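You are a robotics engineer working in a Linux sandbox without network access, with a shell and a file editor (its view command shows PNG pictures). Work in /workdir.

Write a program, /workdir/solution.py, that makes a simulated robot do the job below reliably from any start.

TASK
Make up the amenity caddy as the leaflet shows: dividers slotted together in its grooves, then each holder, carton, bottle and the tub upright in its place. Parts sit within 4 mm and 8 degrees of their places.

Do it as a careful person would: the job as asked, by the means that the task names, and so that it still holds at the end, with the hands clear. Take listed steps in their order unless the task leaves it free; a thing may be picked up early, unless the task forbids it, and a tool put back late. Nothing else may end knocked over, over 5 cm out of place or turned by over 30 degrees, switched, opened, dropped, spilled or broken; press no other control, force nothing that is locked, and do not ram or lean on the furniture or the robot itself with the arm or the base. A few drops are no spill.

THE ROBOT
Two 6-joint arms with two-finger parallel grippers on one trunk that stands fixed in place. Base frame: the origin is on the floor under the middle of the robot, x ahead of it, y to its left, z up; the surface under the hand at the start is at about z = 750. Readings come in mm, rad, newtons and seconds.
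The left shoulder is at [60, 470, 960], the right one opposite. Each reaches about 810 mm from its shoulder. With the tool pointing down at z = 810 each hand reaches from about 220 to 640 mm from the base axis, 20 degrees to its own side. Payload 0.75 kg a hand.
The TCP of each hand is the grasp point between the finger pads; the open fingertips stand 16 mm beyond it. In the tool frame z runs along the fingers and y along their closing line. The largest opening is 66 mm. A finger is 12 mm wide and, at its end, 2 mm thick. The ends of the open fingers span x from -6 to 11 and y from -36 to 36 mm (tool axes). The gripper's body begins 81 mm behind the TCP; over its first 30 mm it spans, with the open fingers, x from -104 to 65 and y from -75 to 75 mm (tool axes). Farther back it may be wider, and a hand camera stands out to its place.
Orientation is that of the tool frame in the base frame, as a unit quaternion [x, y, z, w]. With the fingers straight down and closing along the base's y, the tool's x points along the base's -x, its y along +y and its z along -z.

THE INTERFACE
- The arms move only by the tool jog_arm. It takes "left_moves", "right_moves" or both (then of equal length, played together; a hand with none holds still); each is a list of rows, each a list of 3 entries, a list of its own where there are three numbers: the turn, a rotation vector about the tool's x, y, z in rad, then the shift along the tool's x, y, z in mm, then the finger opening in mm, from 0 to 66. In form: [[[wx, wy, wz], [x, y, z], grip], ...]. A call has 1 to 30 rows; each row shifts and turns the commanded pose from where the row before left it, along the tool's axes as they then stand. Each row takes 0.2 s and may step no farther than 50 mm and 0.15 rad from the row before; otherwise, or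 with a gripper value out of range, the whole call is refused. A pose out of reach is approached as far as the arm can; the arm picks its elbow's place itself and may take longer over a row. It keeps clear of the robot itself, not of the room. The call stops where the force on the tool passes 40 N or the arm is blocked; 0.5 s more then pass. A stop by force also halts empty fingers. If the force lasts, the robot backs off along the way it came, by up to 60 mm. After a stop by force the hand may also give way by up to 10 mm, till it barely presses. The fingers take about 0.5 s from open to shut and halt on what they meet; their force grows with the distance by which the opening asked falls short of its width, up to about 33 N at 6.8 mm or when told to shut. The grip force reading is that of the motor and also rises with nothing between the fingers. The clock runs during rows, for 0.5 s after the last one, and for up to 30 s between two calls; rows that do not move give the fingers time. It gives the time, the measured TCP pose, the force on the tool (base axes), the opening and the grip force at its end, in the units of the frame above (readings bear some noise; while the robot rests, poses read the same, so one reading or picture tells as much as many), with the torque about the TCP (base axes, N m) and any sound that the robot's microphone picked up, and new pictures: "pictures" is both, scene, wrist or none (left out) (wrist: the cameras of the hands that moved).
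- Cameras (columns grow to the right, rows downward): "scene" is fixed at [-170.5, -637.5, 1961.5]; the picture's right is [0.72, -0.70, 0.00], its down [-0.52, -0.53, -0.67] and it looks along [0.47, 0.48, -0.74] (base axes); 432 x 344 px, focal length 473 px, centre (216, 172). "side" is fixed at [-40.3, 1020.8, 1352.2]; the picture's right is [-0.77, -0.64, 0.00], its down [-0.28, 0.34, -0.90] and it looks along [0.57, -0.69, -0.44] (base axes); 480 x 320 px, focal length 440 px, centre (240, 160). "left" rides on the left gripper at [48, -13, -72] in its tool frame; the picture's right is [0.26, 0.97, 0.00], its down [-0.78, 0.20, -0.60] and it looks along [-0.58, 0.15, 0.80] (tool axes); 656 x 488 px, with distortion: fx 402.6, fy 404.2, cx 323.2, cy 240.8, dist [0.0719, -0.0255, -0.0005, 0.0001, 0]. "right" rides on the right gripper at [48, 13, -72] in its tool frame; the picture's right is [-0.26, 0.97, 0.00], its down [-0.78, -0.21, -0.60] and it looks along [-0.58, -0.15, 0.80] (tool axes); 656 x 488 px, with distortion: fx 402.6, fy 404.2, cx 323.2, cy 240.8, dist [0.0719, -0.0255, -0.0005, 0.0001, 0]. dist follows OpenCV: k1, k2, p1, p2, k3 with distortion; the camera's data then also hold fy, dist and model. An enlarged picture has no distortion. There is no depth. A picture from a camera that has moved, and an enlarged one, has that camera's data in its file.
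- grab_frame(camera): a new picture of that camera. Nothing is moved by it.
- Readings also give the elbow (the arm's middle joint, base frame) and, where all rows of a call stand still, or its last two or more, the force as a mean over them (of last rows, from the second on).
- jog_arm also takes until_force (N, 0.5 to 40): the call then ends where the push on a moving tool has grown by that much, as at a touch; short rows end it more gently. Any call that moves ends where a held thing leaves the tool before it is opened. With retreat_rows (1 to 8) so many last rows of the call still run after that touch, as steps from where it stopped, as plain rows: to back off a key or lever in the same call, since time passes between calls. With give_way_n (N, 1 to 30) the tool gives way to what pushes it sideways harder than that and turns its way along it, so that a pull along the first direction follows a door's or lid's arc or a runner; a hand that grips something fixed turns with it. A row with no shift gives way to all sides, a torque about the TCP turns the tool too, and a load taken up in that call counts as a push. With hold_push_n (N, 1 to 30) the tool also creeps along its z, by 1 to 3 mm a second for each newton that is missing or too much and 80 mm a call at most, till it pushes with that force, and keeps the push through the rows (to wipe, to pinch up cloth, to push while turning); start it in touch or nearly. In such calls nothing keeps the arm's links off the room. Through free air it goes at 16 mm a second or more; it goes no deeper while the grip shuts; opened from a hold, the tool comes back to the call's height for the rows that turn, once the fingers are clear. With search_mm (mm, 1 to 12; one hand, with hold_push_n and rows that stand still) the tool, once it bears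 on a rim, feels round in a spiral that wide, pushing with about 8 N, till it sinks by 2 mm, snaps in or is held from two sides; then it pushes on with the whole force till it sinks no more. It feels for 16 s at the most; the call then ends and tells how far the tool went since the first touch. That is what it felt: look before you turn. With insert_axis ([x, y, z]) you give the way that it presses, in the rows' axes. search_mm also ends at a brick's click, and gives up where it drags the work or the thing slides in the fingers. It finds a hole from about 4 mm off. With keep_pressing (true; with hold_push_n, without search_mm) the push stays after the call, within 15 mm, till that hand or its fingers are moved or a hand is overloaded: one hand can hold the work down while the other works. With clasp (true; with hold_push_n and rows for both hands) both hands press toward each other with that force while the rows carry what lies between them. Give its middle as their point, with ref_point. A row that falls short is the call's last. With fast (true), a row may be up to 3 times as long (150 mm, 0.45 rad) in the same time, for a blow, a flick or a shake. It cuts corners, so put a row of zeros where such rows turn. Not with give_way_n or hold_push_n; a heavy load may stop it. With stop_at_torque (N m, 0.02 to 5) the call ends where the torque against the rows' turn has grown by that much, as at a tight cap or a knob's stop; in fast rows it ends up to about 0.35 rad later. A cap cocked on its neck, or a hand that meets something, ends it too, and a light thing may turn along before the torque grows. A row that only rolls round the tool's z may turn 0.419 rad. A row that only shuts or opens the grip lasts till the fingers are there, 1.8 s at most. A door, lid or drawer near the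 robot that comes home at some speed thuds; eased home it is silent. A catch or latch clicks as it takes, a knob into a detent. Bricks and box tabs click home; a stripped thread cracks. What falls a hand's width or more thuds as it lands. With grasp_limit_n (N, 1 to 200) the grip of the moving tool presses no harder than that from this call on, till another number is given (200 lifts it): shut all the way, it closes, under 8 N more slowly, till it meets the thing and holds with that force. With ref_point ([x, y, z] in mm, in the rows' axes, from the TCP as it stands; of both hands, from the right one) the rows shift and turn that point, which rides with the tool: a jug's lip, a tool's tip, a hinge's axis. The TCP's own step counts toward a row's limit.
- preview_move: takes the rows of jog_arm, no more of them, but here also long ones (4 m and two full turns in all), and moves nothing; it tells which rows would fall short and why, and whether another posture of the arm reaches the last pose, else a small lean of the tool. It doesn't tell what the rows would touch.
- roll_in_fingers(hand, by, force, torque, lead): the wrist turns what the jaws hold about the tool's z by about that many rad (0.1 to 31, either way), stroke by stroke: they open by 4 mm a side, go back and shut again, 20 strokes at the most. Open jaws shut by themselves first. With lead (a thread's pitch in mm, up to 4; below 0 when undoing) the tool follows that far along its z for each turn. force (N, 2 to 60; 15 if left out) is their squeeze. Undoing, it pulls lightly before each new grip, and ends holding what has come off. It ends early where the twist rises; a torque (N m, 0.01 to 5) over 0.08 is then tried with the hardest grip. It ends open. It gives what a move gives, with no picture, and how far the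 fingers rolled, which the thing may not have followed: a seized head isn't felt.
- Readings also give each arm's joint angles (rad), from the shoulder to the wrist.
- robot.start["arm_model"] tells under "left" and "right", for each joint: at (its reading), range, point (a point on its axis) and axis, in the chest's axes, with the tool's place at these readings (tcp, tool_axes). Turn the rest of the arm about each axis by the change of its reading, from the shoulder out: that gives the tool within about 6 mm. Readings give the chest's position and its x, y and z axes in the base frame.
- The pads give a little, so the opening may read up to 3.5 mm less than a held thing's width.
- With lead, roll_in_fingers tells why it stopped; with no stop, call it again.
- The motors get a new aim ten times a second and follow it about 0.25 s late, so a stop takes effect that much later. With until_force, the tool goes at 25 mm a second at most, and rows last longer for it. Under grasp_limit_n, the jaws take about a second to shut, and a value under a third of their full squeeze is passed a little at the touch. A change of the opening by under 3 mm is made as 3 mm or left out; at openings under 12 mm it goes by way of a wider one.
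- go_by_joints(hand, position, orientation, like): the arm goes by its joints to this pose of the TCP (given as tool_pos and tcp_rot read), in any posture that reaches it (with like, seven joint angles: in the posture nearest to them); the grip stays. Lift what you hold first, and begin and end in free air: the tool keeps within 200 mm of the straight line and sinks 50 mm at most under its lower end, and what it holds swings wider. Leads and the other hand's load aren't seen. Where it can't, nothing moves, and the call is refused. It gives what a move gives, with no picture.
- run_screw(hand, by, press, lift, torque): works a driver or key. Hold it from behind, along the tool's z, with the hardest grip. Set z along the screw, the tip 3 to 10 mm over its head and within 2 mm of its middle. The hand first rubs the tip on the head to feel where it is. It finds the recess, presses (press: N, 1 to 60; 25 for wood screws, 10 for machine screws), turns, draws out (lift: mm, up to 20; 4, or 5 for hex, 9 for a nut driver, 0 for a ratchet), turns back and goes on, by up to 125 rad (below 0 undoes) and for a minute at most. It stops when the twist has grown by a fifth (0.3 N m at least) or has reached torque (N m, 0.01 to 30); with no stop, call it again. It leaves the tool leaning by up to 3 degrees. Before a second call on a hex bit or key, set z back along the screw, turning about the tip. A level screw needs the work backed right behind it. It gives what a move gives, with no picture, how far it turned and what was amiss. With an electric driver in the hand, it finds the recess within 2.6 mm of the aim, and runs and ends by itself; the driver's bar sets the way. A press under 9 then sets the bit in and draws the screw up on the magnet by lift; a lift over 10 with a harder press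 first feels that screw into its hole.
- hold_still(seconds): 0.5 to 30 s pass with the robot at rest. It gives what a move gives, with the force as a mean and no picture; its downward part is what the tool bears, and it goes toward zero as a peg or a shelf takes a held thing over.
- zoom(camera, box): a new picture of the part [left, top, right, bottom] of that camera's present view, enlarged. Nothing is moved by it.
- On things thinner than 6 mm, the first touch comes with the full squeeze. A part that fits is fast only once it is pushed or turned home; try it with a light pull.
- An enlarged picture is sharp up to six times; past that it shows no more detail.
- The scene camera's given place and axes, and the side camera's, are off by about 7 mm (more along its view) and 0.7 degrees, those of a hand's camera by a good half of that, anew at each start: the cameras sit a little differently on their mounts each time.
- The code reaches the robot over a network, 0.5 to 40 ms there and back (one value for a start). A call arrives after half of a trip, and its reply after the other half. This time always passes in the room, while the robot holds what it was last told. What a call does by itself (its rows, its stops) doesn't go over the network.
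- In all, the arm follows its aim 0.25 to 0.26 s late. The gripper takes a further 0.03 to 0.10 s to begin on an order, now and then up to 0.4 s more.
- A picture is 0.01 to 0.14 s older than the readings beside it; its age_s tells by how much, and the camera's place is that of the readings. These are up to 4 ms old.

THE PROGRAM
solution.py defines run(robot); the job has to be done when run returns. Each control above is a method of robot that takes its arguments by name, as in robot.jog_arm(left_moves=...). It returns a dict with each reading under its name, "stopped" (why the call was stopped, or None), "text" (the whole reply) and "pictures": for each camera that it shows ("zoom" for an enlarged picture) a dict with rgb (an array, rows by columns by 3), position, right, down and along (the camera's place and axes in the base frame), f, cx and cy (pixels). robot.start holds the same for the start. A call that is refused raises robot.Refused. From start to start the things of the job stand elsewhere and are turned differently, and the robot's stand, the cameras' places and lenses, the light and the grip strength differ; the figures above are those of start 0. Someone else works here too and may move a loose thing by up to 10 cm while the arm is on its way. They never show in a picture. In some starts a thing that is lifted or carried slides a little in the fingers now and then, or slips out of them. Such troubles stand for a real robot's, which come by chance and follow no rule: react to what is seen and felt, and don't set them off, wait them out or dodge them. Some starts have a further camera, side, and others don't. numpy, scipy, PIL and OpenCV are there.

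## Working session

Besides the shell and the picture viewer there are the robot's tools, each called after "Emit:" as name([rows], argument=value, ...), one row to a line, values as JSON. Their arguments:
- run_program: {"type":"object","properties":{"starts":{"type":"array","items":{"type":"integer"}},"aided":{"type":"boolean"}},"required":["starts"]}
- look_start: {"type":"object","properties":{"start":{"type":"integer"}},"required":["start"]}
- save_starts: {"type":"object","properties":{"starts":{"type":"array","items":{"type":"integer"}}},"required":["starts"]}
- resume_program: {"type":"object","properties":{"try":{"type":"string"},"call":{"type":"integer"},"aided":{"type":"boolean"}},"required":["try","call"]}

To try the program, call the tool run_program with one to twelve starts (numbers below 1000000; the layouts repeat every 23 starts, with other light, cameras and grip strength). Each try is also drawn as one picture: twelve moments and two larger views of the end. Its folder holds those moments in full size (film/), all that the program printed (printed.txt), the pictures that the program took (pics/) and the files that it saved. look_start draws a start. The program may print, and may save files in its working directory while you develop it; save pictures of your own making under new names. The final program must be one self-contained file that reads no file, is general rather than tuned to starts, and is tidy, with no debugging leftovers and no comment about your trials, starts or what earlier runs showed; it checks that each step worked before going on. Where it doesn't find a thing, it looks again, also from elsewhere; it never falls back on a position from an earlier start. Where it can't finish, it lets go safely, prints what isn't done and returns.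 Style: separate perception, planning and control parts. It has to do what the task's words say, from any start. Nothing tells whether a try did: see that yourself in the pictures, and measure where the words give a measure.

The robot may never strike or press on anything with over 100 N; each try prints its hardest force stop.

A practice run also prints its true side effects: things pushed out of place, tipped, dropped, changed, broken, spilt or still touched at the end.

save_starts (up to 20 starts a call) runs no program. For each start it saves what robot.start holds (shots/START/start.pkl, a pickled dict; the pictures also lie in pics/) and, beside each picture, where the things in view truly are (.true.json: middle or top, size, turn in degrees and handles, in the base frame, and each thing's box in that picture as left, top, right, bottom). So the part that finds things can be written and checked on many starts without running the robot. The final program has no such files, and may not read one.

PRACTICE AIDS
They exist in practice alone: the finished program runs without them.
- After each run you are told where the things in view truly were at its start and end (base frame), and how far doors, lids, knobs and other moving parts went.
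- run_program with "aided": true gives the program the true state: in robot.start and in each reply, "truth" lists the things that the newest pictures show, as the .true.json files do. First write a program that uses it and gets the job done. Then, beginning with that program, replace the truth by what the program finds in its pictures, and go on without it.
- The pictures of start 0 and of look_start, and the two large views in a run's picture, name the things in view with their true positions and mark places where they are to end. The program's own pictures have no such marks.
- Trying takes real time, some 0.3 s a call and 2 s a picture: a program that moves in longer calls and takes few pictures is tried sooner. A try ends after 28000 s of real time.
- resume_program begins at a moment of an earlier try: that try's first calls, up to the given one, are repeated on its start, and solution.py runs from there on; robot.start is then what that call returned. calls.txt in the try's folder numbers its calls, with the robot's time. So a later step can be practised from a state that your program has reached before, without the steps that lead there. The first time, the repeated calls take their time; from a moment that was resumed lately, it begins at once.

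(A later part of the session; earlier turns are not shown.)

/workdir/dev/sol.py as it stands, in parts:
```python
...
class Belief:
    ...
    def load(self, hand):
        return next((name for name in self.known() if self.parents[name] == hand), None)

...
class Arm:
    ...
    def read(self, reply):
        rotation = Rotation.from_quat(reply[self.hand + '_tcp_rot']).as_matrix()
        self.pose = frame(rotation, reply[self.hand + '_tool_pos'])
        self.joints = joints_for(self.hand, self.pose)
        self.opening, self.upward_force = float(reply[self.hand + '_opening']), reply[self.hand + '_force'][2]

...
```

```bash
cd /workdir && cat src/g_job.py
```

```text
# ======================================================================================
# The job
# ======================================================================================

SEARCH_ORDER = sorted(THINGS, key=lambda name: (name in DIVIDERS, name not in PARTS))
SWEEP = [np.array([x, y]) for x in (500.0, 300.0) for y in np.arange(-480.0, 481, 160)]


class Stuck(Exception):
    """The job can't go on."""


class Lookout:
    """Finding things with the hands' cameras, and keeping track of those that get moved."""

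    def __init__(self, rig):
        self.rig, self.belief = rig, rig.belief
        self.last_seen, self.stood_at, self.handled = {}, {}, set()

    def inspect(self, spot, distance, wanted=(), turn=0.0, hands=None):
        """Look at a spot from above, and search the picture for wanted and lost things. Gives the look's verdicts."""
        rig, belief = self.rig, self.belief
        for hand in hands or sorted(HANDS, key=lambda hand: -SIDES[hand] * spot[1]):
            if not belief.load(hand):
                rig.rest(other_hand(hand))
                tool = plan_overview(belief, hand, np.array([*spot[:2], TABLE + 30]), distance, turn * SIDES[hand])
                if tool is not None:
                    break
        else:
            return {}
        rig.arms[hand].grip = WIDEST
        rig.travel(hand, tool)
        seen = rig.look(hand)
        for name in belief.loose():
            if seen.get(name) is False:
                self.lose(name)
            elif seen.get(name) and name in belief.facing:
                belief.reconsider(rig.views[hand], hand, name)
        for name in SEARCH_ORDER:
            if name not in belief.poses and (name in wanted or name in self.last_seen):
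                belief.search(rig.views[hand], hand, name, may_have_fallen=name in self.handled)
        self.last_seen.update({name: belief.pose(name)[:2, 3] for name in belief.loose()})
        return seen

    def lose(self, name):
        self.last_seen[name] = self.belief.pose(name)[:2, 3]
        if self.belief.stands(name) or name not in self.stood_at:
            self.stood_at[name] = self.last_seen[name]
        self.belief.forget(name)

    def find(self, names, guess):
        """Look until a second picture has confirmed each of these things: about a guess first, then all over.

        Only a tray can be done without.
        """
        belief, confirmed, doubts = self.belief, set(), Counter()
        spots = [None] * 4 + sorted(SWEEP, key=lambda spot: np.linalg.norm(spot - guess))
        for turn in itertools.cycle(np.array([0, -25, 20, -50]) * DEG):
            confirmed &= set(belief.known())
            fresh = [name for name in names if belief.knows(name) and name not in confirmed and doubts[name] < 3]
            missing = [name for name in names if not belief.knows(name)]
            if fresh:
                doubts.update(fresh)
                spot, distance = np.mean([self.last_seen[name] for name in fresh], axis=0), 450
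            elif missing and spots:
                spot, distance = spots.pop(0), 500
                if spot is None:
                    spot = np.mean([self.last_seen[name] for name in names if name in self.last_seen] or [guess], 0)
            else:
                break
            seen = self.inspect(spot, distance, names, turn)
            confirmed |= {name for name in seen if seen[name]}
        if set(missing) - set(TRAYS):
            raise Stuck('did not find the ' + ', '.join(missing))
        for name in missing:
            self.last_seen.pop(name, None)

    def find_lost(self):
        while lost := [name for name in SEARCH_ORDER if name in self.last_seen and name not in self.belief.poses]:
            self.find(lost[:1], self.last_seen[lost[0]])

    def look_over(self, name, distance=410, turn=-25 * DEG, hands=None):
        """Look at a thing's place from afar, then find whatever has gone. Gives the look's verdicts."""
        seen = self.inspect(self.belief.pose(name)[:2, 3], distance, (), turn, hands)
        self.find_lost()
        return seen

    def study(self, name):
        """Look at a toppled part from several sides, which tells its top from its foot and how it leans."""
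        hand, looks = 'left' if self.last_seen[name][1] > 0 else 'right', []
        for turn in np.array([-90, 40, -20]) * DEG:
            self.look_over(name, 300, turn, [hand])
            looks.append((self.rig.views[hand], self.belief.surroundings(name)))
        if name in DIVIDERS:
            self.belief.retilt(looks, name)
            self.belief.observe(self.rig.views[hand], hand, name)
        elif name in PLAIN and name in self.stood_at:
            self.belief.point_away(name, self.stood_at[name])

    def survey(self):
        """Find the trays with their parts, and the caddy; each hand sees the caddy, so that both agree on it."""
        self.rig.move({hand: [RESTS[hand]] for hand in HANDS})
        for hand, tray in zip(HANDS, TRAYS):
            stock = [name for name in PARTS if TRAY_OF[name] == tray]
            self.find(stock + [tray], np.array([500, 40 + 290 * SIDES[hand]]))
            between = np.mean([self.last_seen[name] for name in stock], axis=0) - (0, 290 * SIDES[hand])
            self.inspect(self.last_seen.get('caddy', between), 410, ['caddy'], -30 * DEG, [hand])
        self.last_seen.setdefault('caddy', between)
        self.find_lost()

    def missing_from_caddy(self, names):
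        """Look into the caddy from several sides. Gives those of these parts that the pictures show to be gone."""
        suspects, denials = set(names), Counter()
        for turn, hand in itertools.product(np.array([-40, 10]) * DEG, HANDS):
            seen = self.look_over('caddy', 330, turn, [hand]) if suspects else {}
            suspects -= {name for name in seen if seen[name]}
            denials.update(name for name in seen if seen[name] is False)
        return [name for name in names if name in suspects and denials[name] > 1]


class Job:
    """The steps of the job, each checked before the next."""

    def __init__(self, robot):
        self.rig = Rig(robot)
        self.belief, self.lookout = self.rig.belief, Lookout(self.rig)
        self.grasps = {}

    def take_hold(self, name, grasp, wary=False, least=GOOD_FIT):
        """Close a hand on a thing, after looking at it on the way down. True if the fingers have it.

        least is how well it has to fit a picture. A wary hand also stays away if a thing nearby isn't where it was.
        """
        rig, belief, hand = self.rig, self.belief, grasp.hand
        closing = (belief.pose(name) @ grasp.hold)[:3, 1]
        up = unit(Z - closing[2] * closing)

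        def over(height):
            return shifted(belief.pose(name) @ grasp.hold, up * height)

        def look():
            seen = rig.look(hand, [name])
            return {**seen, name: seen[name] or belief.observe(rig.views[hand], hand, name, least)}

        def in_order(seen):
            strays = [other for other in belief.loose() if seen.get(other) is False
                      and np.linalg.norm((belief.pose(other) - over(0))[:2, 3]) < 150]
            return not (wary and strays) and fits_in(belief, hand, over(0), grasp.width, name, grasp.margin)

        back = -over(0)[:3, 2] if over(0)[2, 0] < 0 else up
        rig.arms[hand].grip = WIDEST
        rig.travel(hand, shifted(over(grasp.depth + 10), 40 * back))
        first = look()
        if first[name] is False or not in_order(first):
            return False
        rig.arms[hand].grip = grasp.opening
        rig.move({hand: [over(grasp.depth + 8)]}, 2 * GENTLE)
        second = look()[name]
        if second is False or not (first[name] or second) or not in_order({}):
            return False
        self.lookout.handled |= {name} & set(PARTS)
        rig.settle(hand, over(grasp.depth + 6), 1.5)
        if rig.held_up(hand, over(grasp.depth + 6)):
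            return False
        rig.move({hand: [over(0)]}, GENTLE, free=False)
        if np.linalg.norm(rig.miss(hand, over(0))) > 7:
            return False
        rig.settle(hand, over(0), 1.5, 2)
        held = inverse(belief.pose(hand)) @ belief.pose(name)
        if not max(grasp.width - 6, 1.4) < rig.grip(hand, 0, SQUEEZES.get(THINGS[name][0], 200)) < grasp.width + 2:
            rig.grip(hand, grasp.opening)
            return False
        if name in PARTS:
            belief.put(name, shifted(inverse(grasp.hold), (held - inverse(grasp.hold))[:3, 3] * (1, 0, 1)), SLID, hand)
            belief.loosen(name, belief.play(name))
            self.grasps[hand] = grasp
        return True

    def put_down(self, hand):
        """Stand a held part on the bare table. One that has swivelled too far rights itself as it touches."""
        rig, belief, name, grasp = self.rig, self.belief, self.belief.load(hand), self.grasps[hand]
        rig.rest(other_hand(hand))
        for hold in (inverse(belief.poses[name]), grasp.hold):
            place = plan_parking(belief, hand, name, hold, grasp.width)
            if place is not None:
                break
        else:
            raise Stuck('no room to put down the ' + name)
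        rig.travel(hand, shifted(place @ hold, 25 * Z))
        rig.move({hand: [shifted(place @ hold, -4 * Z)]}, GENTLE / 2, free=False)
        rig.relax(hand)
        belief.put(name, place, STANDING)
        rig.grip(hand, grasp.opening)
        rig.rise(hand, grasp.depth + 40, GENTLE)

    def caddy_follows(self, hand, hold):
        """Take the caddy to have moved along with a hand."""
        pose = self.belief.pose(hand) @ inverse(hold)
        self.belief.put('caddy', upright((*pose[:2, 3], TABLE), yaw_of(pose)), STANDING)

    def draw_caddy_near(self):
        """Drag the empty caddy by its leading wall to where both arms reach all of it, as far as there is a way."""
        rig, belief = self.rig, self.belief
        for _ in range(8):
            goal = plan_drawing_near(belief)
            grasp = goal is not None and plan_haul(belief, goal)
            if not grasp:
                return
            rig.rest(other_hand(grasp.hand))
            if self.take_hold('caddy', grasp):
                rig.drag(grasp.hand, goal @ grasp.hold)
                self.caddy_follows(grasp.hand, grasp.hold)
                rig.grip(grasp.hand, grasp.opening)
            rig.rise(grasp.hand, 50)
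            self.lookout.look_over('caddy', 330, -50 * DEG, [grasp.hand])

    def shove(self, goal, hand, hold):
        """Slide the full caddy to a goal with the open fingertips. True if a picture then shows where it is."""
        rig, belief = self.rig, self.belief
        way = unit((goal - belief.pose('caddy'))[:3, 3])

        def ready():
            return shifted(belief.pose('caddy') @ hold, -STAND_OFF * way)

        if np.linalg.norm(rig.miss(hand, ready())) > 30:
            rig.rest(other_hand(hand))
            rig.arms[hand].grip = WIDEST
            rig.travel(hand, shifted(ready(), 50 * Z))
            if not rig.look(hand, ['caddy'])['caddy']:
                return False
            rig.settle(hand, shifted(ready(), 25 * Z), 2)
        rig.move({hand: [ready()]}, GENTLE)
        rig.drag(hand, goal @ hold)
        self.caddy_follows(hand, hold)
        rig.move({hand: [ready()]}, GENTLE)
        return rig.look(hand, ['caddy'])['caddy']

    def push_caddy_back(self, home):
        for _ in range(10):
            goal = plan_pushing_back(self.belief, home)
            way = goal is not None and plan_shove(self.belief, goal)
            if not way:
                break
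            if not self.shove(goal, *way):
                self.lookout.look_over('caddy')
        if np.linalg.norm(self.belief.pose('caddy')[:2, 3] - home) > 45:
            raise Stuck('no way to slide the caddy back to where it stood')

    def hand_over(self, name, lift):
        """Have the other hand take a lifted part by its top. Gives its grasp, or lays the part back and gives None."""
        rig, belief, giver = self.rig, self.belief, lift.hand
        start = belief.pose(giver)
        rig.rest(other_hand(giver))
        rig.travel(giver, plan_meeting(belief, giver, name, lift.hold)[0])
        for _ in range(3):
            belief.loosen(name, belief.play(name))
            rig.look(giver, [name])
            grasp = plan_grasp(belief, name, 3)
            if grasp is None:
                continue
            if self.take_hold(name, grasp):
                rig.grip(giver, lift.opening)
                rig.move({giver: [belief.pose(giver) @ frame(place=-100 * Z)]}, 2 * GENTLE)
                rig.rest(giver)
                return grasp
            rig.rise(grasp.hand, 60)
        rig.rest(other_hand(giver))
        rig.travel(giver, start)
        rig.move({giver: [shifted(start, -22 * Z)]}, GENTLE, free=False)
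        self.lookout.lose(name)
        rig.grip(giver, lift.opening)
        return None

    def fetch(self, name):
        """Pick a part up by its top; a toppled one is lifted by its side and handed over. Gives the grasp."""
        belief, lifts = self.belief, []
        for attempt in range(7):
            self.lookout.find_lost()
            if not belief.stands(name):
                self.lookout.study(name)
            lift = None if belief.stands(name) else plan_lift(belief, name, lifts)
            lifts += [lift] if lift else []
            grasp = lift or plan_grasp(belief, name, 4.5 if attempt < 2 else 2.5)
            if grasp and self.take_hold(name, grasp, wary=attempt == 0, least=max(GOOD_FIT - attempt / 10, 0.3)):
                self.rig.rise(grasp.hand, 25, GENTLE)
                grasp = self.hand_over(name, lift) if lift else grasp
                if grasp:
                    return grasp
                continue
            if grasp:
                self.rig.rise(grasp.hand, 50)
            self.lookout.look_over(name, turn=-25 * DEG * (attempt % 3))
        raise Stuck('could not pick up the ' + name)

    def install(self, name):
        """Bring a part to its place, starting over where it slips away or doesn't go in."""
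        for _ in range(5):
            try:
                grasp = self.fetch(name)
                if Insertion(self.rig, self.lookout, name, grasp).run():
                    return
                if self.belief.load(grasp.hand):
                    self.put_down(grasp.hand)
            except Slipped:
                self.lookout.lose(name)
        raise Stuck('could not seat the ' + name)

    def fill(self):
        """Put the parts in in the leaflet's order, look them over, and bring back any that has left."""
        for name in PLACES:
            self.install(name)
        for name in self.lookout.missing_from_caddy(list(PLACES)):
            self.lookout.lose(name)
            self.install(name)

    def let_go(self):
        """Stand down whatever is held, and take the hands away."""
        for hand in HANDS:
            if name := self.belief.load(hand):
                with contextlib.suppress(Slipped, Stuck):
                    self.put_down(hand)
                if self.belief.load(hand):
                    self.belief.forget(name)
        self.rig.rest(*HANDS)


class Insertion:
    """Setting one held part into its place, under the eyes of both hands.

    The part swivels between the pads at the slightest catch, so only pictures can tell that it is in.
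    """

    def __init__(self, rig, lookout, name, grasp):
        self.rig, self.belief, self.lookout = rig, rig.belief, lookout
        self.name, self.grasp, self.hand = name, grasp, grasp.hand
        self.parent, self.shape = PLACES[name][0], THINGS[name][0]
        self.mouth = THINGS[self.parent][0].size[2] - PLACES[name][1][2, 3]
        self.setting, self.viewpoints = None, []

    def plan(self):
        """Choose how to set the part in as it is now held. False if there is no way."""
        belief = self.belief
        cost, self.setting = plan_setting(belief, self.hand, self.name, inverse(belief.poses[self.name]),
                                          self.grasp.width, Room(belief.bodies(but=[self.name])), 1.0)
        return np.isfinite(cost)

    def above(self, height):
        """The part's pose at a height above its seat."""
        return self.belief.pose(self.parent) @ shifted(self.setting.seat, Z * height)

    def tool(self, height):
        return self.above(height) @ inverse(self.belief.poses[self.name])

    def heights(self):
        """How high the points of the part's foot are above its seat."""
        return carry(inverse(self.above(0)) @ self.belief.pose(self.name), self.shape.foot)[:, 2]

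    def watch(self, touched=False):
        """Look with both cameras. Gives those of the part, its parent and the caddy that either of them confirms."""
        wanted = list(dict.fromkeys(['caddy', self.parent, self.name]))
        for name in wanted if touched else ():
            self.belief.loosen(name, self.belief.play(name) / (1 if name == self.name else 30))
        looks = [self.rig.look(hand, wanted) for hand in (other_hand(self.hand), self.hand)]
        return {name for name in wanted if any(seen[name] for seen in looks)}

    def approach(self):
        """Bring the part over its place. True once the cameras have seen both as expected."""
        rig, belief, hand, watcher = self.rig, self.belief, self.hand, other_hand(self.hand)
        for _ in range(4):
            if not self.plan():
                return False
            viewpoint = plan_watch(belief, rig.views, hand, self.name, self.above(self.mouth + 4), self.viewpoints)
            if viewpoint is not None:
                self.viewpoints.append(viewpoint)
                rig.travel(watcher, viewpoint)
            planned = self.tool(self.mouth)
            rig.travel(hand, planned, steps=2)
            seen = self.watch()
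            if 'caddy' not in seen:
                self.lookout.look_over('caddy')
                continue
            if self.name in DIVIDERS:
                belief.reconsider(rig.views[watcher], watcher, self.name)
            if self.name not in seen:
                belief.observe(rig.views[watcher], watcher, self.name, 0.7, 8)
            elif np.linalg.norm(twist_between(planned, self.tool(self.mouth)) * (100, 100, 100, 1, 1, 1)) < 35:
                rig.move({hand: [self.tool(self.heights().mean()), self.tool(self.mouth + 5)]}, 1.5 * GENTLE)
                self.watch()
                return True
        return False

    def workable(self):
        """Whether the arm can still put the part in as it has swivelled."""
        return fits_in(self.belief, self.hand, self.tool(self.setting.short + 3), self.grasp.width, self.name, -1)

    def enter(self):
        """Get the whole foot past the rim."""
        rig, hand, mouth = self.rig, self.hand, self.mouth
        for attempt in range(6):
            if not self.workable():
                break
            rig.settle(hand, self.tool(mouth + 2.5), 1.0, 2)
            rig.stir(hand, self.tool(mouth - 6), 1.2 + 0.3 * min(attempt, 4))
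            if self.name in self.watch(touched=True) and self.heights().max() < mouth - 2.5:
                return True
            rig.rise(hand, mouth + 3 - self.heights().min(), GENTLE)
        return False

    def sink(self, height):
        """Go down in short steps, stirring where the part hangs or is hidden. True if it gets down to that height."""
        rig, hand, aim = self.rig, self.hand, height - 3 * (height == self.setting.short)
        for attempt in range(5):
            before = np.inf
            while height + 1.2 < self.heights().mean() < before - 3:
                before = self.heights().mean()
                rig.move({hand: [self.tool(max(before - 8, aim))]}, GENTLE / 2, free=False)
            rig.relax(hand)
            seen = self.name in self.watch(touched=True)
            if self.heights().max() < height + 3 and (seen or attempt > 0):
                return True
            if self.heights().max() > self.mouth - 2 or not self.workable():
                break
            rig.stir(hand, self.tool(self.heights().mean() - 4), 1.6 + 0.3 * attempt)
        return False

    def lower(self):
        """A divider jams easily, so it is looked at on the way down too."""
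        stages = [height for height in (21, 11) if self.name in DIVIDERS and height > self.setting.short + 4]
        return all(map(self.sink, stages + [self.setting.short]))

    def release(self):
        """Let go and look. True if the part sits in its place."""
        rig, belief, name, fall = self.rig, self.belief, self.name, self.heights().min()
        left_at = inverse(belief.pose(self.parent)) @ shifted(belief.pose(name), -Z * fall)
        belief.put(name, left_at, spread(2 * DEG, (1, 1, 1 + abs(fall) / 2)), self.parent)
        rig.grip(self.hand, max(self.setting.opening, 14))
        rig.rise(self.hand, self.grasp.depth + 30)
        if name not in self.watch() and self.lookout.missing_from_caddy([name]):
            self.lookout.lose(name)
            return False
        if self.heights().max() > 3.5:
            return False
        belief.seat(name, *PLACES[name])
        return True

    def run(self):
        """True if the part sits in its place; otherwise it may still be in the hand."""
        try:
            for _ in range(3):
                if not self.approach():
                    break
                if self.enter() and self.lower():
                    return self.release()
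                self.rig.rise(self.hand, self.mouth + 10 - self.heights().min(), GENTLE)
                self.belief.loosen(self.name, self.belief.play(self.name))
        except Slipped:
            if np.linalg.norm((self.belief.pose(self.name) - self.above(0))[:2, 3]) > 8:
                raise
            return self.release()
        return False


def run(robot):
    job = Job(robot)
    try:
        job.lookout.survey()
        home = job.lookout.last_seen['caddy']
        job.draw_caddy_near()
        job.fill()
        job.push_caddy_back(home)
    except (Stuck, robot.Refused) as trouble:
        missing = [name for name in PLACES if name not in job.belief.seated]
        print(f'Not done: {trouble}. Parts not in their places:', ', '.join(missing) or 'none')
    job.let_go()
```

```bash
cd /workdir && cat src/b_models.py && cat dev/rep.py && cat dev/log.py && cat tmp/t_slide.py && ls runs | wc -l && ls runs/029_start180
```

```text
# ======================================================================================
# Models: the things, the leaflet's plan and the robot
# ======================================================================================

TABLE, PLATFORM_EDGE, PLATFORM_TOP = 750.0, 170.0, 833.0
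TRAY_FLOOR = 5.0
CADDY_SIZE, CADDY_WALL, CADDY_FLOOR = (252.0, 116.0, 44.0), 10.0, 10.0
GROOVE_WIDTH, GROOVE_DEPTH = 5.0, 4.0
LONG_GROOVE, SHORT_GROOVES = -9.5, (-29.5, 58.5)
BORES, BORE_RADIUS, BORE_FLOOR = (-19.5, 19.5), 16.25, 6.0


class Shape:
    """How a thing looks. Its origin is the middle of its foot, x its length and z its height.

    lines are straight edges, rings are (radius, z, x) and flanks are (radius, bottom, top) of
    round sides. period is the yaw after which it looks the same, 0 for a round thing. give is
    how far its sides may be dented in a grip.
    """

    def __init__(self, size, solids, lines=(), rings=(), flanks=(), period=np.pi, give=0.0):
        self.size, self.give = np.array(size, float), give
        self.solids, self.rings, self.flanks, self.period = solids, rings, flanks, period
        self.lines = np.array(lines, float).reshape(-1, 2, 3)
        self.corners = np.concatenate([solid.corners for solid in solids])
        self.hull, self.foot = Solid(self.corners), self.corners[self.corners[:, 2] < 0.1]
        self.centre, self.extent = (self.corners.min(0) + self.corners.max(0)) / 2, np.ptp(self.corners, axis=0) / 2
        self.radius = np.linalg.norm(self.corners - self.centre, axis=1).max()

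    def distance(self, points):
        return np.min([solid.distance(points) for solid in self.solids], axis=0)

    def turned(self, turn):
        """The pose after a turn about its middle."""
        return frame(spin(turn), self.centre - spin(turn) @ self.centre)


def box_shape(length, width, height, give=0.0):
    solid = block((-length / 2, length / 2), (-width / 2, width / 2), (0, height))
    return Shape((length, width, height), [solid], prism_lines(rectangle(length, width, 0), Z * height), give=give)


def ways_to_lie(shape):
    """For each side that a thing may fall on: the box that it then fills, and its pose in that box's frame."""
    for axis in (X, Y) if shape.period else (Y,):
        size = np.abs(spin(axis * np.pi / 2) @ shape.size)
        if size[2] < 2 * size[:2].min():
            yield box_shape(*size), shifted(shape.turned(axis * np.pi / 2), Z * size[2] / 2 - shape.centre)


def basin_solids(length, width, height, wall, floor, floor_paint=None):
    x, y = length / 2, width / 2
    return ([block((-x, x), (-y, y), (0, floor), floor_paint)]
            + [block((-x, x), (s * y, s * (y - wall)), (0, height)) for s in (-1, 1)]
            + [block((s * x, s * (x - wall)), (-y, y), (0, height)) for s in (-1, 1)])


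def notched(start, end, places, width, depth):
    """The corners along a side from start to (not with) end, with notches at these distances."""
    start, along = np.array(start, float), unit(np.subtract(end, start))
    corners = [start]
    for place in sorted(places):
        first, last = start + along * (place - width / 2), start + along * (place + width / 2)
        corners += [first, first + depth, last + depth, last]
    return corners


def caddy_shape():
    length, width, height = CADDY_SIZE
    inner = rectangle(length - 2 * CADDY_WALL, width - 2 * CADDY_WALL, CADDY_FLOOR)
    x, y = inner[2, :2]
    sides = [([x + g for g in SHORT_GROOVES], -Y), ([y + LONG_GROOVE], X),
             ([x - g for g in SHORT_GROOVES], Y), ([y - LONG_GROOVE], -X)]
    cavity = [corner for (start, end), (places, way) in zip(loop_lines(inner), sides)
              for corner in notched(start, end, places, GROOVE_WIDTH, way * GROOVE_DEPTH)]
    lines = prism_lines(rectangle(length, width, 0), Z * height) + prism_lines(cavity, Z * (height - CADDY_FLOOR))
    solids, tall = basin_solids(*CADDY_SIZE, CADDY_WALL, CADDY_FLOOR, 'floor'), (CADDY_FLOOR, height + 0.02)
    wide, deep = np.array([-0.5, 0.5]) * GROOVE_WIDTH, np.array([-0.02, GROOVE_DEPTH])
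    for side in (-1, 1):
        solids.append(block(side * (x + deep), LONG_GROOVE + wide, tall, 'groove'))
        solids += [block(place + wide, side * (y + deep), tall, 'groove') for place in SHORT_GROOVES]
    solids.append(block((-47, 47), (-width / 2 - 0.02, -width / 2), (12, 32), 'label'))
    lines += loop_lines(np.array([(u, -width / 2, z) for u, z in ((-47, 12), (47, 12), (47, 32), (-47, 32))]))
    return Shape(CADDY_SIZE, solids, lines, period=2 * np.pi)


def tray_shape(length, width):
    lines = prism_lines(rectangle(length, width, 0), Z * 11)
    return Shape((length, width, 11), basin_solids(length, width, 11, 4, TRAY_FLOOR), lines)


def divider_shape(length, top_slots=(), foot_slots=()):
    x, height = length / 2, 34.0
    face = (notched((-x, -2, 0), (x, -2, 0), [x + s for s in foot_slots], GROOVE_WIDTH, Z * 17) + [(x, -2, 0)]
            + notched((x, -2, height), (-x, -2, height), [x - s for s in top_slots], GROOVE_WIDTH, -Z * 17)
            + [(-x, -2, height)])
    cuts = [-x] + [s + side * GROOVE_WIDTH / 2 for s in (*top_slots, *foot_slots) for side in (-1, 1)] + [x]
    solids = [block(xs, (-2, 2), (0, height)) for xs in zip(cuts[::2], cuts[1::2])]
    solids.append(block((-x, x), (-2, 2), (0, 17) if top_slots else (17, height)))
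    return Shape((length, 4, height), solids, prism_lines(face, Y * 4), period=2 * np.pi)


def holder_shape():
    shape = box_shape(81, 53, 48)
    shape.solids += [drum(BORE_RADIUS, 47.9, 48.02, x, 'bore') for x in BORES]
    shape.rings = [(BORE_RADIUS, 48.03, x) for x in BORES]
    return shape


def bottle_shape():
    body = Solid(np.r_[circle(15.5, 0), circle(15.5, 73), circle(12.5, 77)])
    return Shape((31, 31, 95), [body, drum(12.5, 77, 95)], rings=[(15.5, 0, 0), (15.5, 73, 0), (12.5, 95, 0)],
                 flanks=[(15.5, 3, 71), (12.5, 79, 94)], period=0, give=0.3)


def tub_shape():
    body = Solid(np.r_[circle(25.4, 0), circle(25.9, 1.5), circle(25.9, 72.5), circle(25.5, 73.6)], 'gloss')
    return Shape((52, 52, 74), [body, drum(25.95, 42, 58.5)], flanks=[(25.95, 2, 72)], period=0, give=0.6,
                 rings=[(25.6, 0.5, 0), (25.95, 42, 0), (25.95, 58.5, 0), (25.5, 73.6, 0)])


CADDY, HOLDER, BOTTLE, TUB = caddy_shape(), holder_shape(), bottle_shape(), tub_shape()
LONG_DIVIDER = divider_shape(239, top_slots=SHORT_GROOVES)
SHORT_DIVIDER = divider_shape(103, foot_slots=[LONG_GROOVE])
LARGE_CARTON, SMALL_CARTON = box_shape(80, 32, 68, give=0.3), box_shape(52, 32, 62, give=0.3)

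# name: (shape, paint)
THINGS = {
    'caddy': (CADDY, 'grey'),
    'fittings tray': (tray_shape(280, 230), 'brown'),
    'toiletries tray': (tray_shape(250, 230), 'brown'),
    'long divider': (LONG_DIVIDER, 'wood'),
    'first short divider': (SHORT_DIVIDER, 'wood'),
    'second short divider': (SHORT_DIVIDER, 'wood'),
    'first holder': (HOLDER, 'wood'),
    'second holder': (HOLDER, 'wood'),
    'tub': (TUB, 'teal'),
    'dental kit': (LARGE_CARTON, 'blue'),
    'shower cap': (LARGE_CARTON, 'yellow'),
    'soap': (SMALL_CARTON, 'purple'),
    'shampoo': (BOTTLE, 'orange'),
    'conditioner': (BOTTLE, 'white'),
    'shower gel': (BOTTLE, 'green'),
    'lotion': (BOTTLE, 'pink'),
}
TRAYS = ['fittings tray', 'toiletries tray']
PARTS = [name for name in THINGS if name not in ['caddy'] + TRAYS]
DIVIDERS = [name for name in PARTS if name.endswith('divider')]
# The outline of these parts doesn't tell their top from their foot.
PLAIN = [name for name in PARTS if THINGS[name][0] in (TUB, LARGE_CARTON, SMALL_CARTON)]
TRAY_OF = {name: TRAYS[THINGS[name][1] != 'wood'] for name in PARTS}
TRAY_GROUND, SPECK = box_shape(300, 300, TRAY_FLOOR), box_shape(0.1, 0.1, 0.1)

# A shape at a pose. One that is grown by some mm is only known roughly: it hides things but has no edges to match.
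Body = namedtuple('Body', 'shape paint pose grown')
PLATFORM = Body(box_shape(500, 1400, PLATFORM_TOP - TABLE), 'black', upright((PLATFORM_EDGE - 250, 0, TABLE)), 6)

HANDS, SIDES = ('left', 'right'), {'left': 1, 'right': -1}
SHOULDERS = {'left': np.array([60.0, 470.0, 960.0]), 'right': np.array([60.0, -470.0, 960.0])}
UPPER_ARM, FOREARM, HAND_LENGTH, ELBOW_KINK = 305.94, 300.0, 199.7, 0.1974
HALF_BREADTH, WIDEST = 595.0, 66.0
FINGERTIP, PAD = np.array([3.1, 0.0, 16.0]), np.array([3.1, 0.0, 9.0])
CAMERA_PLACES = {'left': np.array([48.0, -13.0, -72.0]), 'right': np.array([48.0, 13.0, -72.0])}


def other_hand(hand):
    return HANDS[hand == 'left']


def finger_corners(side, opening, sections):
    """Sections of a finger are rows of z, x from, x to, inner y and outer y, with y from the pad's face."""
    return np.array([(x, side * (opening / 2 + y), z) for z, x0, x1, y0, y1 in sections
                     for x in (x0, x1) for y in (y0, y1)])


@functools.lru_cache(None)
def fingertips_shape(opening):
    """The outline of the fingers' ends as the hand's own camera sees it, in the tool frame."""
    fingers = [finger_corners(side, opening, [(16, -2, 8.25, 0.1, 0.3), (-4, -8.8, 12.45, 1.9, 8.7)])
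               for side in (-1, 1)]
    lines = [(corners[i], 0.2 * corners[i] + 0.8 * corners[j]) for corners in fingers
             for i, j in ((0, 4), (3, 7), (0, 2), (2, 0))]
    return Shape((0, 0, 0), [Solid(corners) for corners in fingers], lines)


@functools.lru_cache(None)
def gripper_shape(opening):
    """The gripper in its tool frame: fingers, rail, camera mounts and wrist."""
    sections = [(16, -2, 8.3, 0, 2), (-34, -21, 22, 4, 24.5), (-48, -28, 26, 4, 26), (-76, -20, 20, 6, 28)]
    solids = [Solid(finger_corners(side, opening, sections)) for side in (-1, 1)]
    solids += [block((-28, 28), (-76, 76), (-112, -76)), block((28, 66), (-24, 24), (-102, -78)),
               block((-106, -28), (-26, 26), (-150, -84)), block((-36, 36), (-36, 36), (-225, -112))]
    lines = [pair for solid in solids for pair in itertools.combinations(solid.corners, 2)]
    return Shape((170, 152, 0), solids, lines)


def arm_links(hand, joints):
    """The elbow, the wrist and the tool's pose at these joint angles."""
    waist, shoulder, elbow, forearm, wrist, roll = joints
    plane = spin(Z * waist)
    lower = plane @ spin(Y * (shoulder + elbow))
    rotation = lower @ spin(Z * forearm) @ spin(Y * wrist) @ spin(Z * roll)
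    elbow_place = SHOULDERS[hand] + (plane @ spin(Y * (shoulder + ELBOW_KINK)))[:, 2] * UPPER_ARM
    wrist_place = elbow_place + lower[:, 2] * FOREARM
    return elbow_place, wrist_place, frame(rotation, wrist_place + rotation[:, 2] * HAND_LENGTH)


def tool_at(hand, joints):
    return arm_links(hand, joints)[2]


def stretch(hand, tool):
    """From the shoulder to the wrist."""
    return tool[:3, 3] - tool[:3, 2] * HAND_LENGTH - SHOULDERS[hand]


def joints_for(hand, tool):
    """Joint angles for a tool pose, elbow up; for a pose too far off, those of the stretched arm."""
    wrist = stretch(hand, tool)
    span = min(np.linalg.norm(wrist), UPPER_ARM + FOREARM - 0.5)
    waist, slope = np.arctan2(wrist[1], wrist[0]), np.arctan2(np.hypot(*wrist[:2]), wrist[2])
    upper = slope - np.arccos(min((UPPER_ARM ** 2 + span ** 2 - FOREARM ** 2) / (2 * UPPER_ARM * span), 1))
    lower = slope + np.arccos(min((FOREARM ** 2 + span ** 2 - UPPER_ARM ** 2) / (2 * FOREARM * span), 1))
    turn = (spin(Z * waist) @ spin(Y * lower)).T @ tool[:3, :3]
    return np.array([waist, upper - ELBOW_KINK, lower - upper + ELBOW_KINK, np.arctan2(turn[1, 2], turn[0, 2]),
                     np.arccos(np.clip(turn[2, 2], -1, 1)), np.arctan2(turn[2, 1], -turn[2, 0])])


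def tool_rotation(heading, lean=0.0, bank=0.0):
    """Fingers down with the camera looking along the heading, then leaning that way, then banked sideways."""
    return spin(Z * heading) @ spin(-Y * lean) @ spin(X * bank) @ np.diag([-1.0, 1.0, -1.0])
# replay helpers: looks(run) -> list of (call,hand,pre,post,gains); view(run,look)
import sys; sys.path.insert(0,'/workdir/dev')
from dbg import *
import os,copy
def load(run): return pickle.load(open(f'/workdir/runs/{run}/log.pkl','rb'))
def looks(run):
    L=[l for l in load(run) if l[0]=='look']
    files=sorted((f for f in glob.glob(f'/workdir/runs/{run}/pics/*.png') if not os.path.basename(f).startswith('000')),key=lambda f:int(os.path.basename(f).split('_')[0]))
    return {l[1]:(l,f) for l,f in zip(L,files)}
def belief_of(d):
    b=Belief.__new__(Belief); b.__dict__.update(copy.deepcopy(d)); b.covariance=b.covariance.astype(float); return b
def view_of(item,post=True):
    l,f=item; j=json.load(open(f[:-4]+'.json')); j['rgb']=cv2.imread(f)[...,::-1]
    if 'dist' not in j: j['dist']=[0.0719,-0.0255,-0.0005,0.0001,0]
    v=View(j,l[5]); b=belief_of(l[4 if post else 3]); 
    if not post: b.readings=dict(l[4]['readings'])
    v.pose=b.pose((l[2],'camera')); return v,b,l[2]
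if __name__=='__main__':
    # rep.py run call [call...]  -> tmp/a.jpg with overlays ; call may be N or N:x0,y0,x1,y1 ; suffix r = raw
    ims=[]; run=None
    for a in sys.argv[1:]:
        if '_' in a: run=a; LL=looks(run); continue
        c,_,box=a.partition(':'); raw=c.endswith('r'); c=int(c.rstrip('r'))
        v,b,h=view_of(LL[c]); sc=1
        if box: box=list(map(int,box.split(','))); sc=656/(box[2]-box[0])
        im=overlay(v,[] if raw else b.bodies()+[b.veil(x) for x in HANDS],scale=sc)
        if box: im=im[int(box[1]*sc):int(box[1]*sc)+488,int(box[0]*sc):int(box[0]*sc)+656]; im=cv2.copyMakeBorder(im,0,488-im.shape[0],0,656-im.shape[1],cv2.BORDER_CONSTANT)
        im=np.ascontiguousarray(im); cv2.putText(im,f'{run[4:]} {c} {h}',(5,20),0,.6,(255,255,255),2); ims.append(im)
    cv2.imwrite('/workdir/tmp/a.jpg',mont(ims,2 if len(ims)<5 else 3),[1,88])

# ---------------- dev logging ----------------
import pickle, time, copy, traceback, sys
np.set_printoptions(precision=1, suppress=True, linewidth=200)
LOG=[]; TXT=[]; ST=dict(call=0,t=0,pic=0,last={},F={})
def say(*a): TXT.append(f"[{ST['call']} {ST['t']:.0f}s] "+' '.join(str(x) for x in a))
class Spy:
    def __init__(s,robot): s._r=robot; s.start=robot.start; s.Refused=robot.Refused
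    def __getattr__(s,k):
        f=getattr(s._r,k)
        def g(**kw):
            r=f(**kw); ST['call']+=1; ST['t']=r.get('time_s',ST['t']); ST['reply']=r
            if r.get('stopped'): say('STOPPED',r['stopped'])
            if r.get('pictures'): ST['pic']+=1
            x=[l for l in r['text'].split('\n') if l and not l.startswith(('time_s','left_','right_','chest','left joints allow','right joints allow'))]
            if x and k!='grab_frame': say('TEXT',' | '.join(x)[:300])
            LOG.append(('call',ST['call'],k,kw,{a:b for a,b in r.items() if a not in('pictures','text')}))
            return r
        return g
def wrap(cls,name,before=None,after=None):
    f=getattr(cls,name)
    def g(self,*a,**k):
        if before: before(self,*a,**k)
        r=f(self,*a,**k)
        if after: after(self,r,*a,**k)
        return r
    setattr(cls,name,g)
def short(n): return n if n in HANDS else ''.join(w[:2] for w in n.split()) if ' ' in n else n[:5]
def snap(b):
    c=copy.copy(b); d={k:copy.deepcopy(v) for k,v in c.__dict__.items()}; d['covariance']=d['covariance'].astype('f4'); return d
def _sight(b,r,view,hand,key,*a,**k): ST['sight']=r
wrap(Belief,'sight',after=_sight)
def _obs(b,r,view,hand,key,least=0,wide=1):
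    s=ST['sight']
    if wide>1 and not r: return
    ST['last'][key]=f"{short(key)}{'W' if wide>1 else '+' if r else '?' if r is None else '!'}"+(f"{s.quality*100:.0f}/{s.count:.0f}" if s else '')+(f"~{np.linalg.norm(s.twist[3:]):.0f}" if r and np.linalg.norm(s.twist[3:])>2 else '')
wrap(Belief,'observe',after=_obs)
def _lk0(rig,hand,*a): ST['last']={}; ST['pre']=snap(rig.belief)
def _lk(rig,r,hand,*a):
    say('look',hand[0],' '.join(ST['last'].values())); LOG.append(('look',ST['call'],hand,ST['pre'],snap(rig.belief),rig.gains[hand]))
wrap(Rig,'look',_lk0,_lk)
def _se(b,r,view,hand,name,**k):
    say('search',short(name),r,*((b.pose(name)[:3,3],f"{yaw_of(b.pose(name))/DEG:.0f}",f"t{np.degrees(np.arccos(np.clip(b.pose(name)[2,2],-1,1))):.0f}",b.facing.get(name,"")) if r else ()))
wrap(Belief,'search',after=_se)
def _mv(rig,r,routes,pace=0,free=True):
    for h,t in routes.items():
        m=twist_between(t[-1],rig.belief.pose(h))
        say(' mv',h[0],t[-1][:3,3],'miss',m[3:],m[:3]/DEG,'F',np.array(ST['reply'][h+'_force']),'' if free else 'C')
wrap(Rig,'move',after=_mv)
wrap(Rig,'stir',after=lambda rig,r,h,t,rad: say(' stir',h[0],f'{rad:.1f}','miss',rig.miss(h,t),'F',np.array(ST['reply'][h+'_force'])))
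wrap(Rig,'grip',after=lambda rig,r,h,o,*a: say(' grip',h[0],o,'->',r,ST['reply'][h+'_grasp_force']))
def rel(b,name):
    par,seat=PLACES[name]; p=inverse(b.pose(par)@seat)@b.pose(name); per=THINGS[name][0].period
    z=p[:3,2]; d=b.doubt_from(name,par)
    return f"{p[:3,3]} tilt {np.array([-z[1],z[0]])/DEG} yaw {wrapped(yaw_of(p),per)/DEG if per else 0:.2f} sd {np.sqrt(np.diag(d)[3:]).round(2).tolist()}"
wrap(Insertion,'watch',after=lambda j,r,*a,**k: say('  rel',short(j.name),'+'.join(map(short,sorted(r))),rel(j.belief,j.name),f"h {j.heights().min():.1f}..{j.heights().max():.1f}"))
for _c,_skip in ((Job,('__init__','caddy_follows')),(Lookout,('__init__','find_lost','look_over')),(Insertion,('__init__','above','tool','heights','watch','run','workable'))):
    for _n in [k for k,v in _c.__dict__.items() if callable(v) and k not in _skip]:
        wrap(_c,_n,(lambda n: lambda j,*a,**k: say('##',n,*[x for x in a if isinstance(x,(str,int,list)) or isinstance(x,np.ndarray) and x.ndim==1]))(_n),
             (lambda n: lambda j,r,*a,**k: r is False and say('#FAILED',n))(_n))
_run=run
def run(robot):
    t=time.time()
    try: _run(Spy(robot))
    except BaseException: say(traceback.format_exc()); print(traceback.format_exc()[-1500:])
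    print(f"calls {ST['call']} pics {ST['pic']} sim {ST['t']:.0f}s real {time.time()-t:.0f}s cpu {time.process_time():.0f}s")
    open('log.txt','w').write('\n'.join(TXT)+'\n'); pickle.dump(LOG,open('log.pkl','wb'))
import sys; sys.path.insert(0,'/workdir/dev')
from rep import *
np.set_printoptions(precision=1,suppress=True,linewidth=200)
for run,name,calls in (('027_start160','lotion',(498,499)),('024_start137','shower gel',(470,471)),('026_start155','shampoo',(377,378))):
    LL=looks(run); b=None
    for c in calls:
        v,pre,h=view_of(LL[c],post=False)
        if b is None: b=pre; b.slide(name)
        b.readings=dict(pre.readings); b.sway(h)
        seen=b.review(v,h,['caddy',PLACES[name][0],name])
        s=b.sight(v,h,name,np.zeros((6,6))); P=b.poses[name]
        print(run,c,h,seen[name],'q %.2f'%s.quality,'pad',carry(inverse(P),PAD),P[:3,2]*57.3)
157
calls.txt
film
film.png
log.pkl
log.txt
pics
printed.txt
solution.py
```

```bash
cd /workdir && head -40 runs/029_start180/log.txt | cut -c1-260 && python3 dev/rep.py 029_start180 3r 3 5r 5
```

```text
[0 0s] ## survey
[1 2s]  mv l [330. 330. 980.] miss [-0.2  0.1  0.5] [-0.3  0.2 -0.2] F [ 8.2 -5.3  2. ] 
[1 2s]  mv r [ 330. -330.  980.] miss [-0.7 -0.5  0.7] [ 0.5  0.1 -0.1] F [6.4 3.9 1.2] 
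[1 2s] ## find ['long divider', 'first short divider', 'second short divider', 'first holder', 'second holder', 'fittings tray'] [500 330]
[1 2s] ## inspect [500. 330.] 500 ['long divider', 'first short divider', 'second short divider', 'first holder', 'second holder', 'fittings tray']
[2 5s]  mv l [ 279.5  276.4 1126.1] miss [-1.7  0.3 -2.4] [-0.1  0.1  0.2] F [-2.9  2.7 -5.1] 
[3 5s] look l left?76/65
[3 5s] search fiho True [546.4 349.5 755. ] 90 t0 
[3 5s] search seho False
[3 5s] search fitr True [511.  440.7 750. ] 93 t0 
[3 5s] search lodi True [432.9 438.9 755. ] 93 t0 [7.5 0.  0.  0. ]
[3 5s] search fishdi True [496.2 373.6 755. ] -87 t0 [0.7 0.  0.  0. ]
[3 5s] search seshdi False
[3 5s] ## inspect [496.9 400.8] 450 ['long divider', 'first short divider', 'second short divider', 'first holder', 'second holder', 'fittings tray']
[4 14s]  mv l [ 302.6  439.6 1085.2] miss [-1.  -0.   0.1] [-0.9 -0.3  0.2] F [ 1.1 -0.1  1.6] 
[5 14s] look l left+88/65~10 fitr+85/203~22 lodi+66/153 fishdi+69/85 fiho+95/121~2
[5 14s] search seho True [575.4 487.5 755. ] 133 t0 
[5 14s] search seshdi True [509. 462. 755.] 91 t0 [7. 0. 0. 0.]
[5 14s] ## inspect [542.1 474.7] 450 ['long divider', 'first short divider', 'second short divider', 'first holder', 'second holder', 'fittings tray']
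[6 18s]  mv l [ 377.3  364.8 1085.2] miss [-1.7  0.5 -2.4] [-0.4  0.5  0. ] F [-3.4  2.3 -3.9] 
[7 18s] look l left+92/65 fitr+87/152~6 lodi+70/101 fishdi+83/68 seshdi+84/69 fiho+90/99 seho+97/141
[7 18s] ## inspect [519.8 133.3] 410 ['caddy'] ['left']
[8 22s]  mv l [ 351.7  182.3 1052.5] miss [-1.  0. -1.] [-0.1  0.1  0.5] F [ 1.5 -0.4  1.1] 
[9 22s] look l left?61/65 fishdi+78/50 fiho+99/102~9
[9 22s] search caddy True [559.4 149.4 750.3] -96 t0 [    0.  -1141.9     0.      0. ]
[9 22s] ## find ['tub', 'dental kit', 'shower cap', 'soap', 'shampoo', 'conditioner', 'shower gel', 'lotion', 'toiletries tray'] [ 500 -250]
[9 22s] ## inspect [ 500. -250.] 500 ['tub', 'dental kit', 'shower cap', 'soap', 'shampoo', 'conditioner', 'shower gel', 'lotion', 'toiletries tray']
[10 26s]  mv l [330. 330. 980.] miss [ 0.4 -2.4 -0. ] [-0.5 -0.1  0.3] F [ 2.9 -2.4  1.6] 
[11 29s]  mv r [ 279.5 -196.4 1126.1] miss [-1.4  0.7 -3.2] [-0.3  0.2 -0.1] F [-0.9 -3.2 -3.7] 
[12 29s] look r right!30/63
[12 29s] search tub True [ 529.  -209.4  755. ] 0 t0 
[12 29s] search deki True [ 458.9 -206.9  755. ] 88 t0 
[12 29s] search shca True [462.4 -96.2 755. ] 88 t0 
[12 29s] search soap False
[12 29s] search shamp True [ 597.6 -185.1  755. ] -0 t0 
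[12 29s] search condi False
[12 29s] search shge True [ 595.5 -243.4  755. ] -0 t0 
[12 29s] search lotio True [ 538.2 -146.5  755. ] 0 t0 
[12 29s] search totr True [ 527.9 -154.5  750.2] 88 t1 
[12 29s] ## inspect [ 529.7 -177.2] 450 ['tub', 'dental kit', 'shower cap', 'soap', 'shampoo', 'conditioner', 'shower gel', 'lotion', 'toiletries tray']
```

View /workdir/tmp/a.jpg

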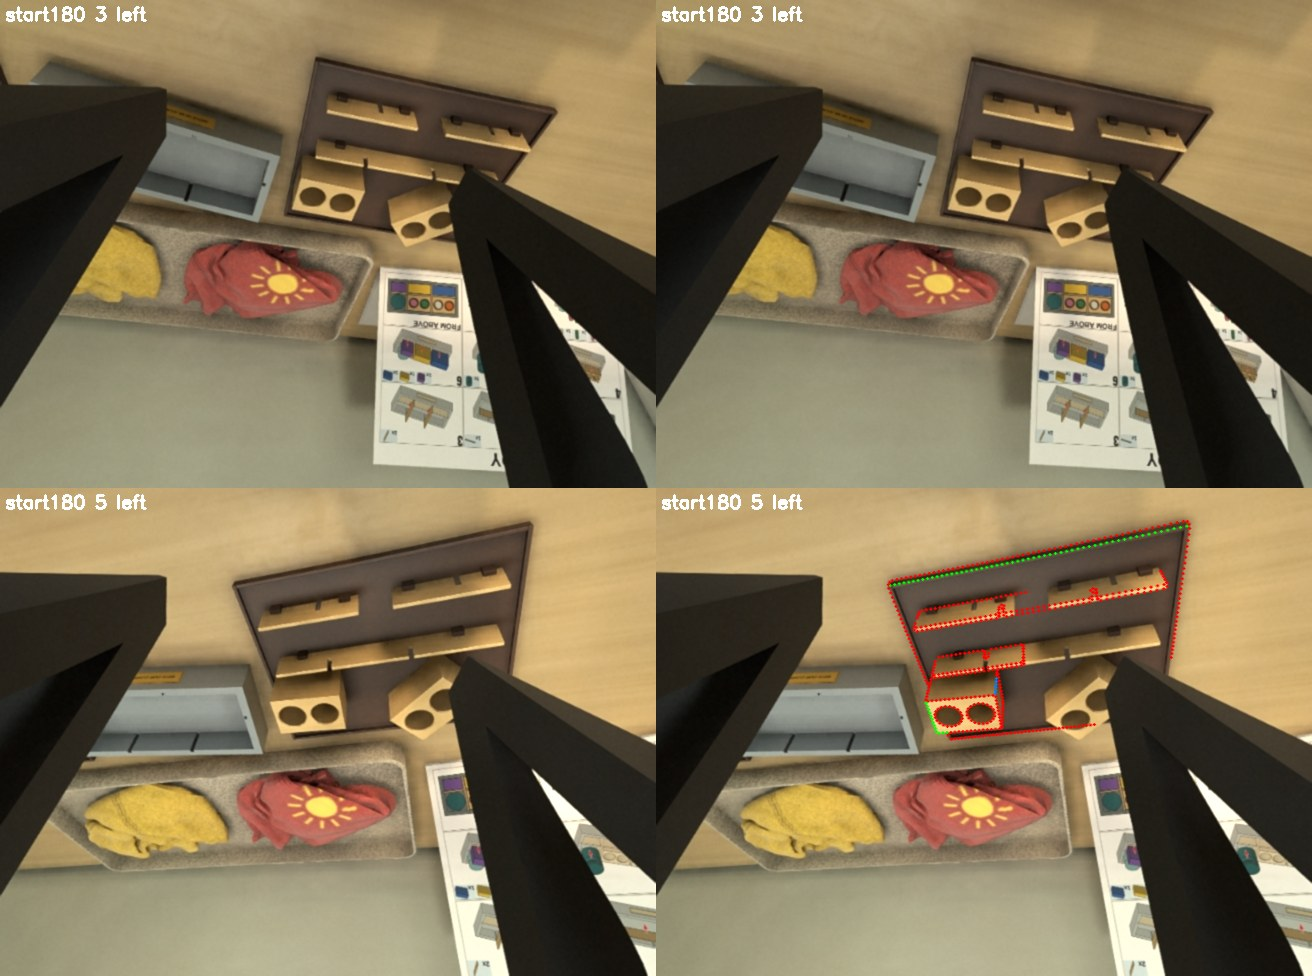

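```bash
cd /workdir && cat > tmp/st1.py <<'E'
import glob,re,collections,numpy as np
rows=[]
for f in sorted(glob.glob('runs/*/log.txt')):
    run=f.split('/')[1]
    if int(run[:3])<18: continue
    t=open(f).read().split('\n')
    end=next((i for i,l in enumerate(t) if '## draw_caddy_near' in l),len(t))
    q={k:[m for l in t[:end] if '] look l' in l for m in re.findall(k+r'([+?!W]\d*/?\d*)',l)] for k in ('lodi','fishdi','seshdi')}
    nl=sum('] look' in l for l in t[:end])
    rows.append((run,nl,q))
for run,nl,q in rows:
    worst=[max([int(x[1:].split('/')[0]) for x in v if '/' in x] or [0]) for v in q.values()]
    if min(worst)<86: print(run,nl,q)
print(len(rows)); 
for k in ('lodi','fishdi','seshdi'):
    a=[int(q[k][0][1:].split('/')[0]) for _,_,q in rows if q[k] and '/' in q[k][0]]; print(k,np.percentile(a,[0,2,5,10,25,50,90]))
print(collections.Counter(r[1] for r in rows))
E
python3 tmp/st1.py; python3 - <<'E'
import json,glob,numpy as np
for s in range(23):
    j=json.load(open(glob.glob(f'/workdir/shots/{s}/pics/*scene.true.json')[0]))
    things=j if isinstance(j,list) else j.get('things',j)
    if s==0: print(things[:2] if isinstance(things,list) else list(things.items())[:2])
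    break
E
```

```text
024_start134 7 {'lodi': ['+80/175'], 'fishdi': ['+93/81', '+88/38'], 'seshdi': ['+97/76']}
026_start149 6 {'lodi': ['+82/166'], 'fishdi': ['+94/82', '+78/51'], 'seshdi': ['+86/75']}
029_start180 8 {'lodi': ['+66/153', '+70/101'], 'fishdi': ['+69/85', '+83/68', '+78/50'], 'seshdi': ['+84/69']}
102
lodi [66.   82.12 89.   90.   94.   96.   98.  ]
fishdi [ 69.    90.02  91.05  93.    94.    98.   100.  ]
seshdi [84.   88.   90.05 91.   93.   95.   99.  ]
Counter({6: 58, 7: 16, 8: 16, 9: 3, 40: 2, 27: 2, 21: 1, 33: 1, 34: 1, 30: 1, 12: 1})
[{'name': 'amenity caddy', 'centre': [527.0, -12.0, 772.0], 'size': [252.0, 116.0, 44.0], 'yaw': -96.0, 'tilt': 0, 'foot_top_z': [750.0, 794.0], 'box': [196, 163, 275, 231]}, {'name': 'long divider', 'centre': [462.0, 290.0, 772.0], 'size': [239.0, 4.0, 34.0], 'yaw': -90.0, 'tilt': 0, 'foot_top_z': [755.0, 789.0], 'box': [135, 138, 182, 181]}]
```

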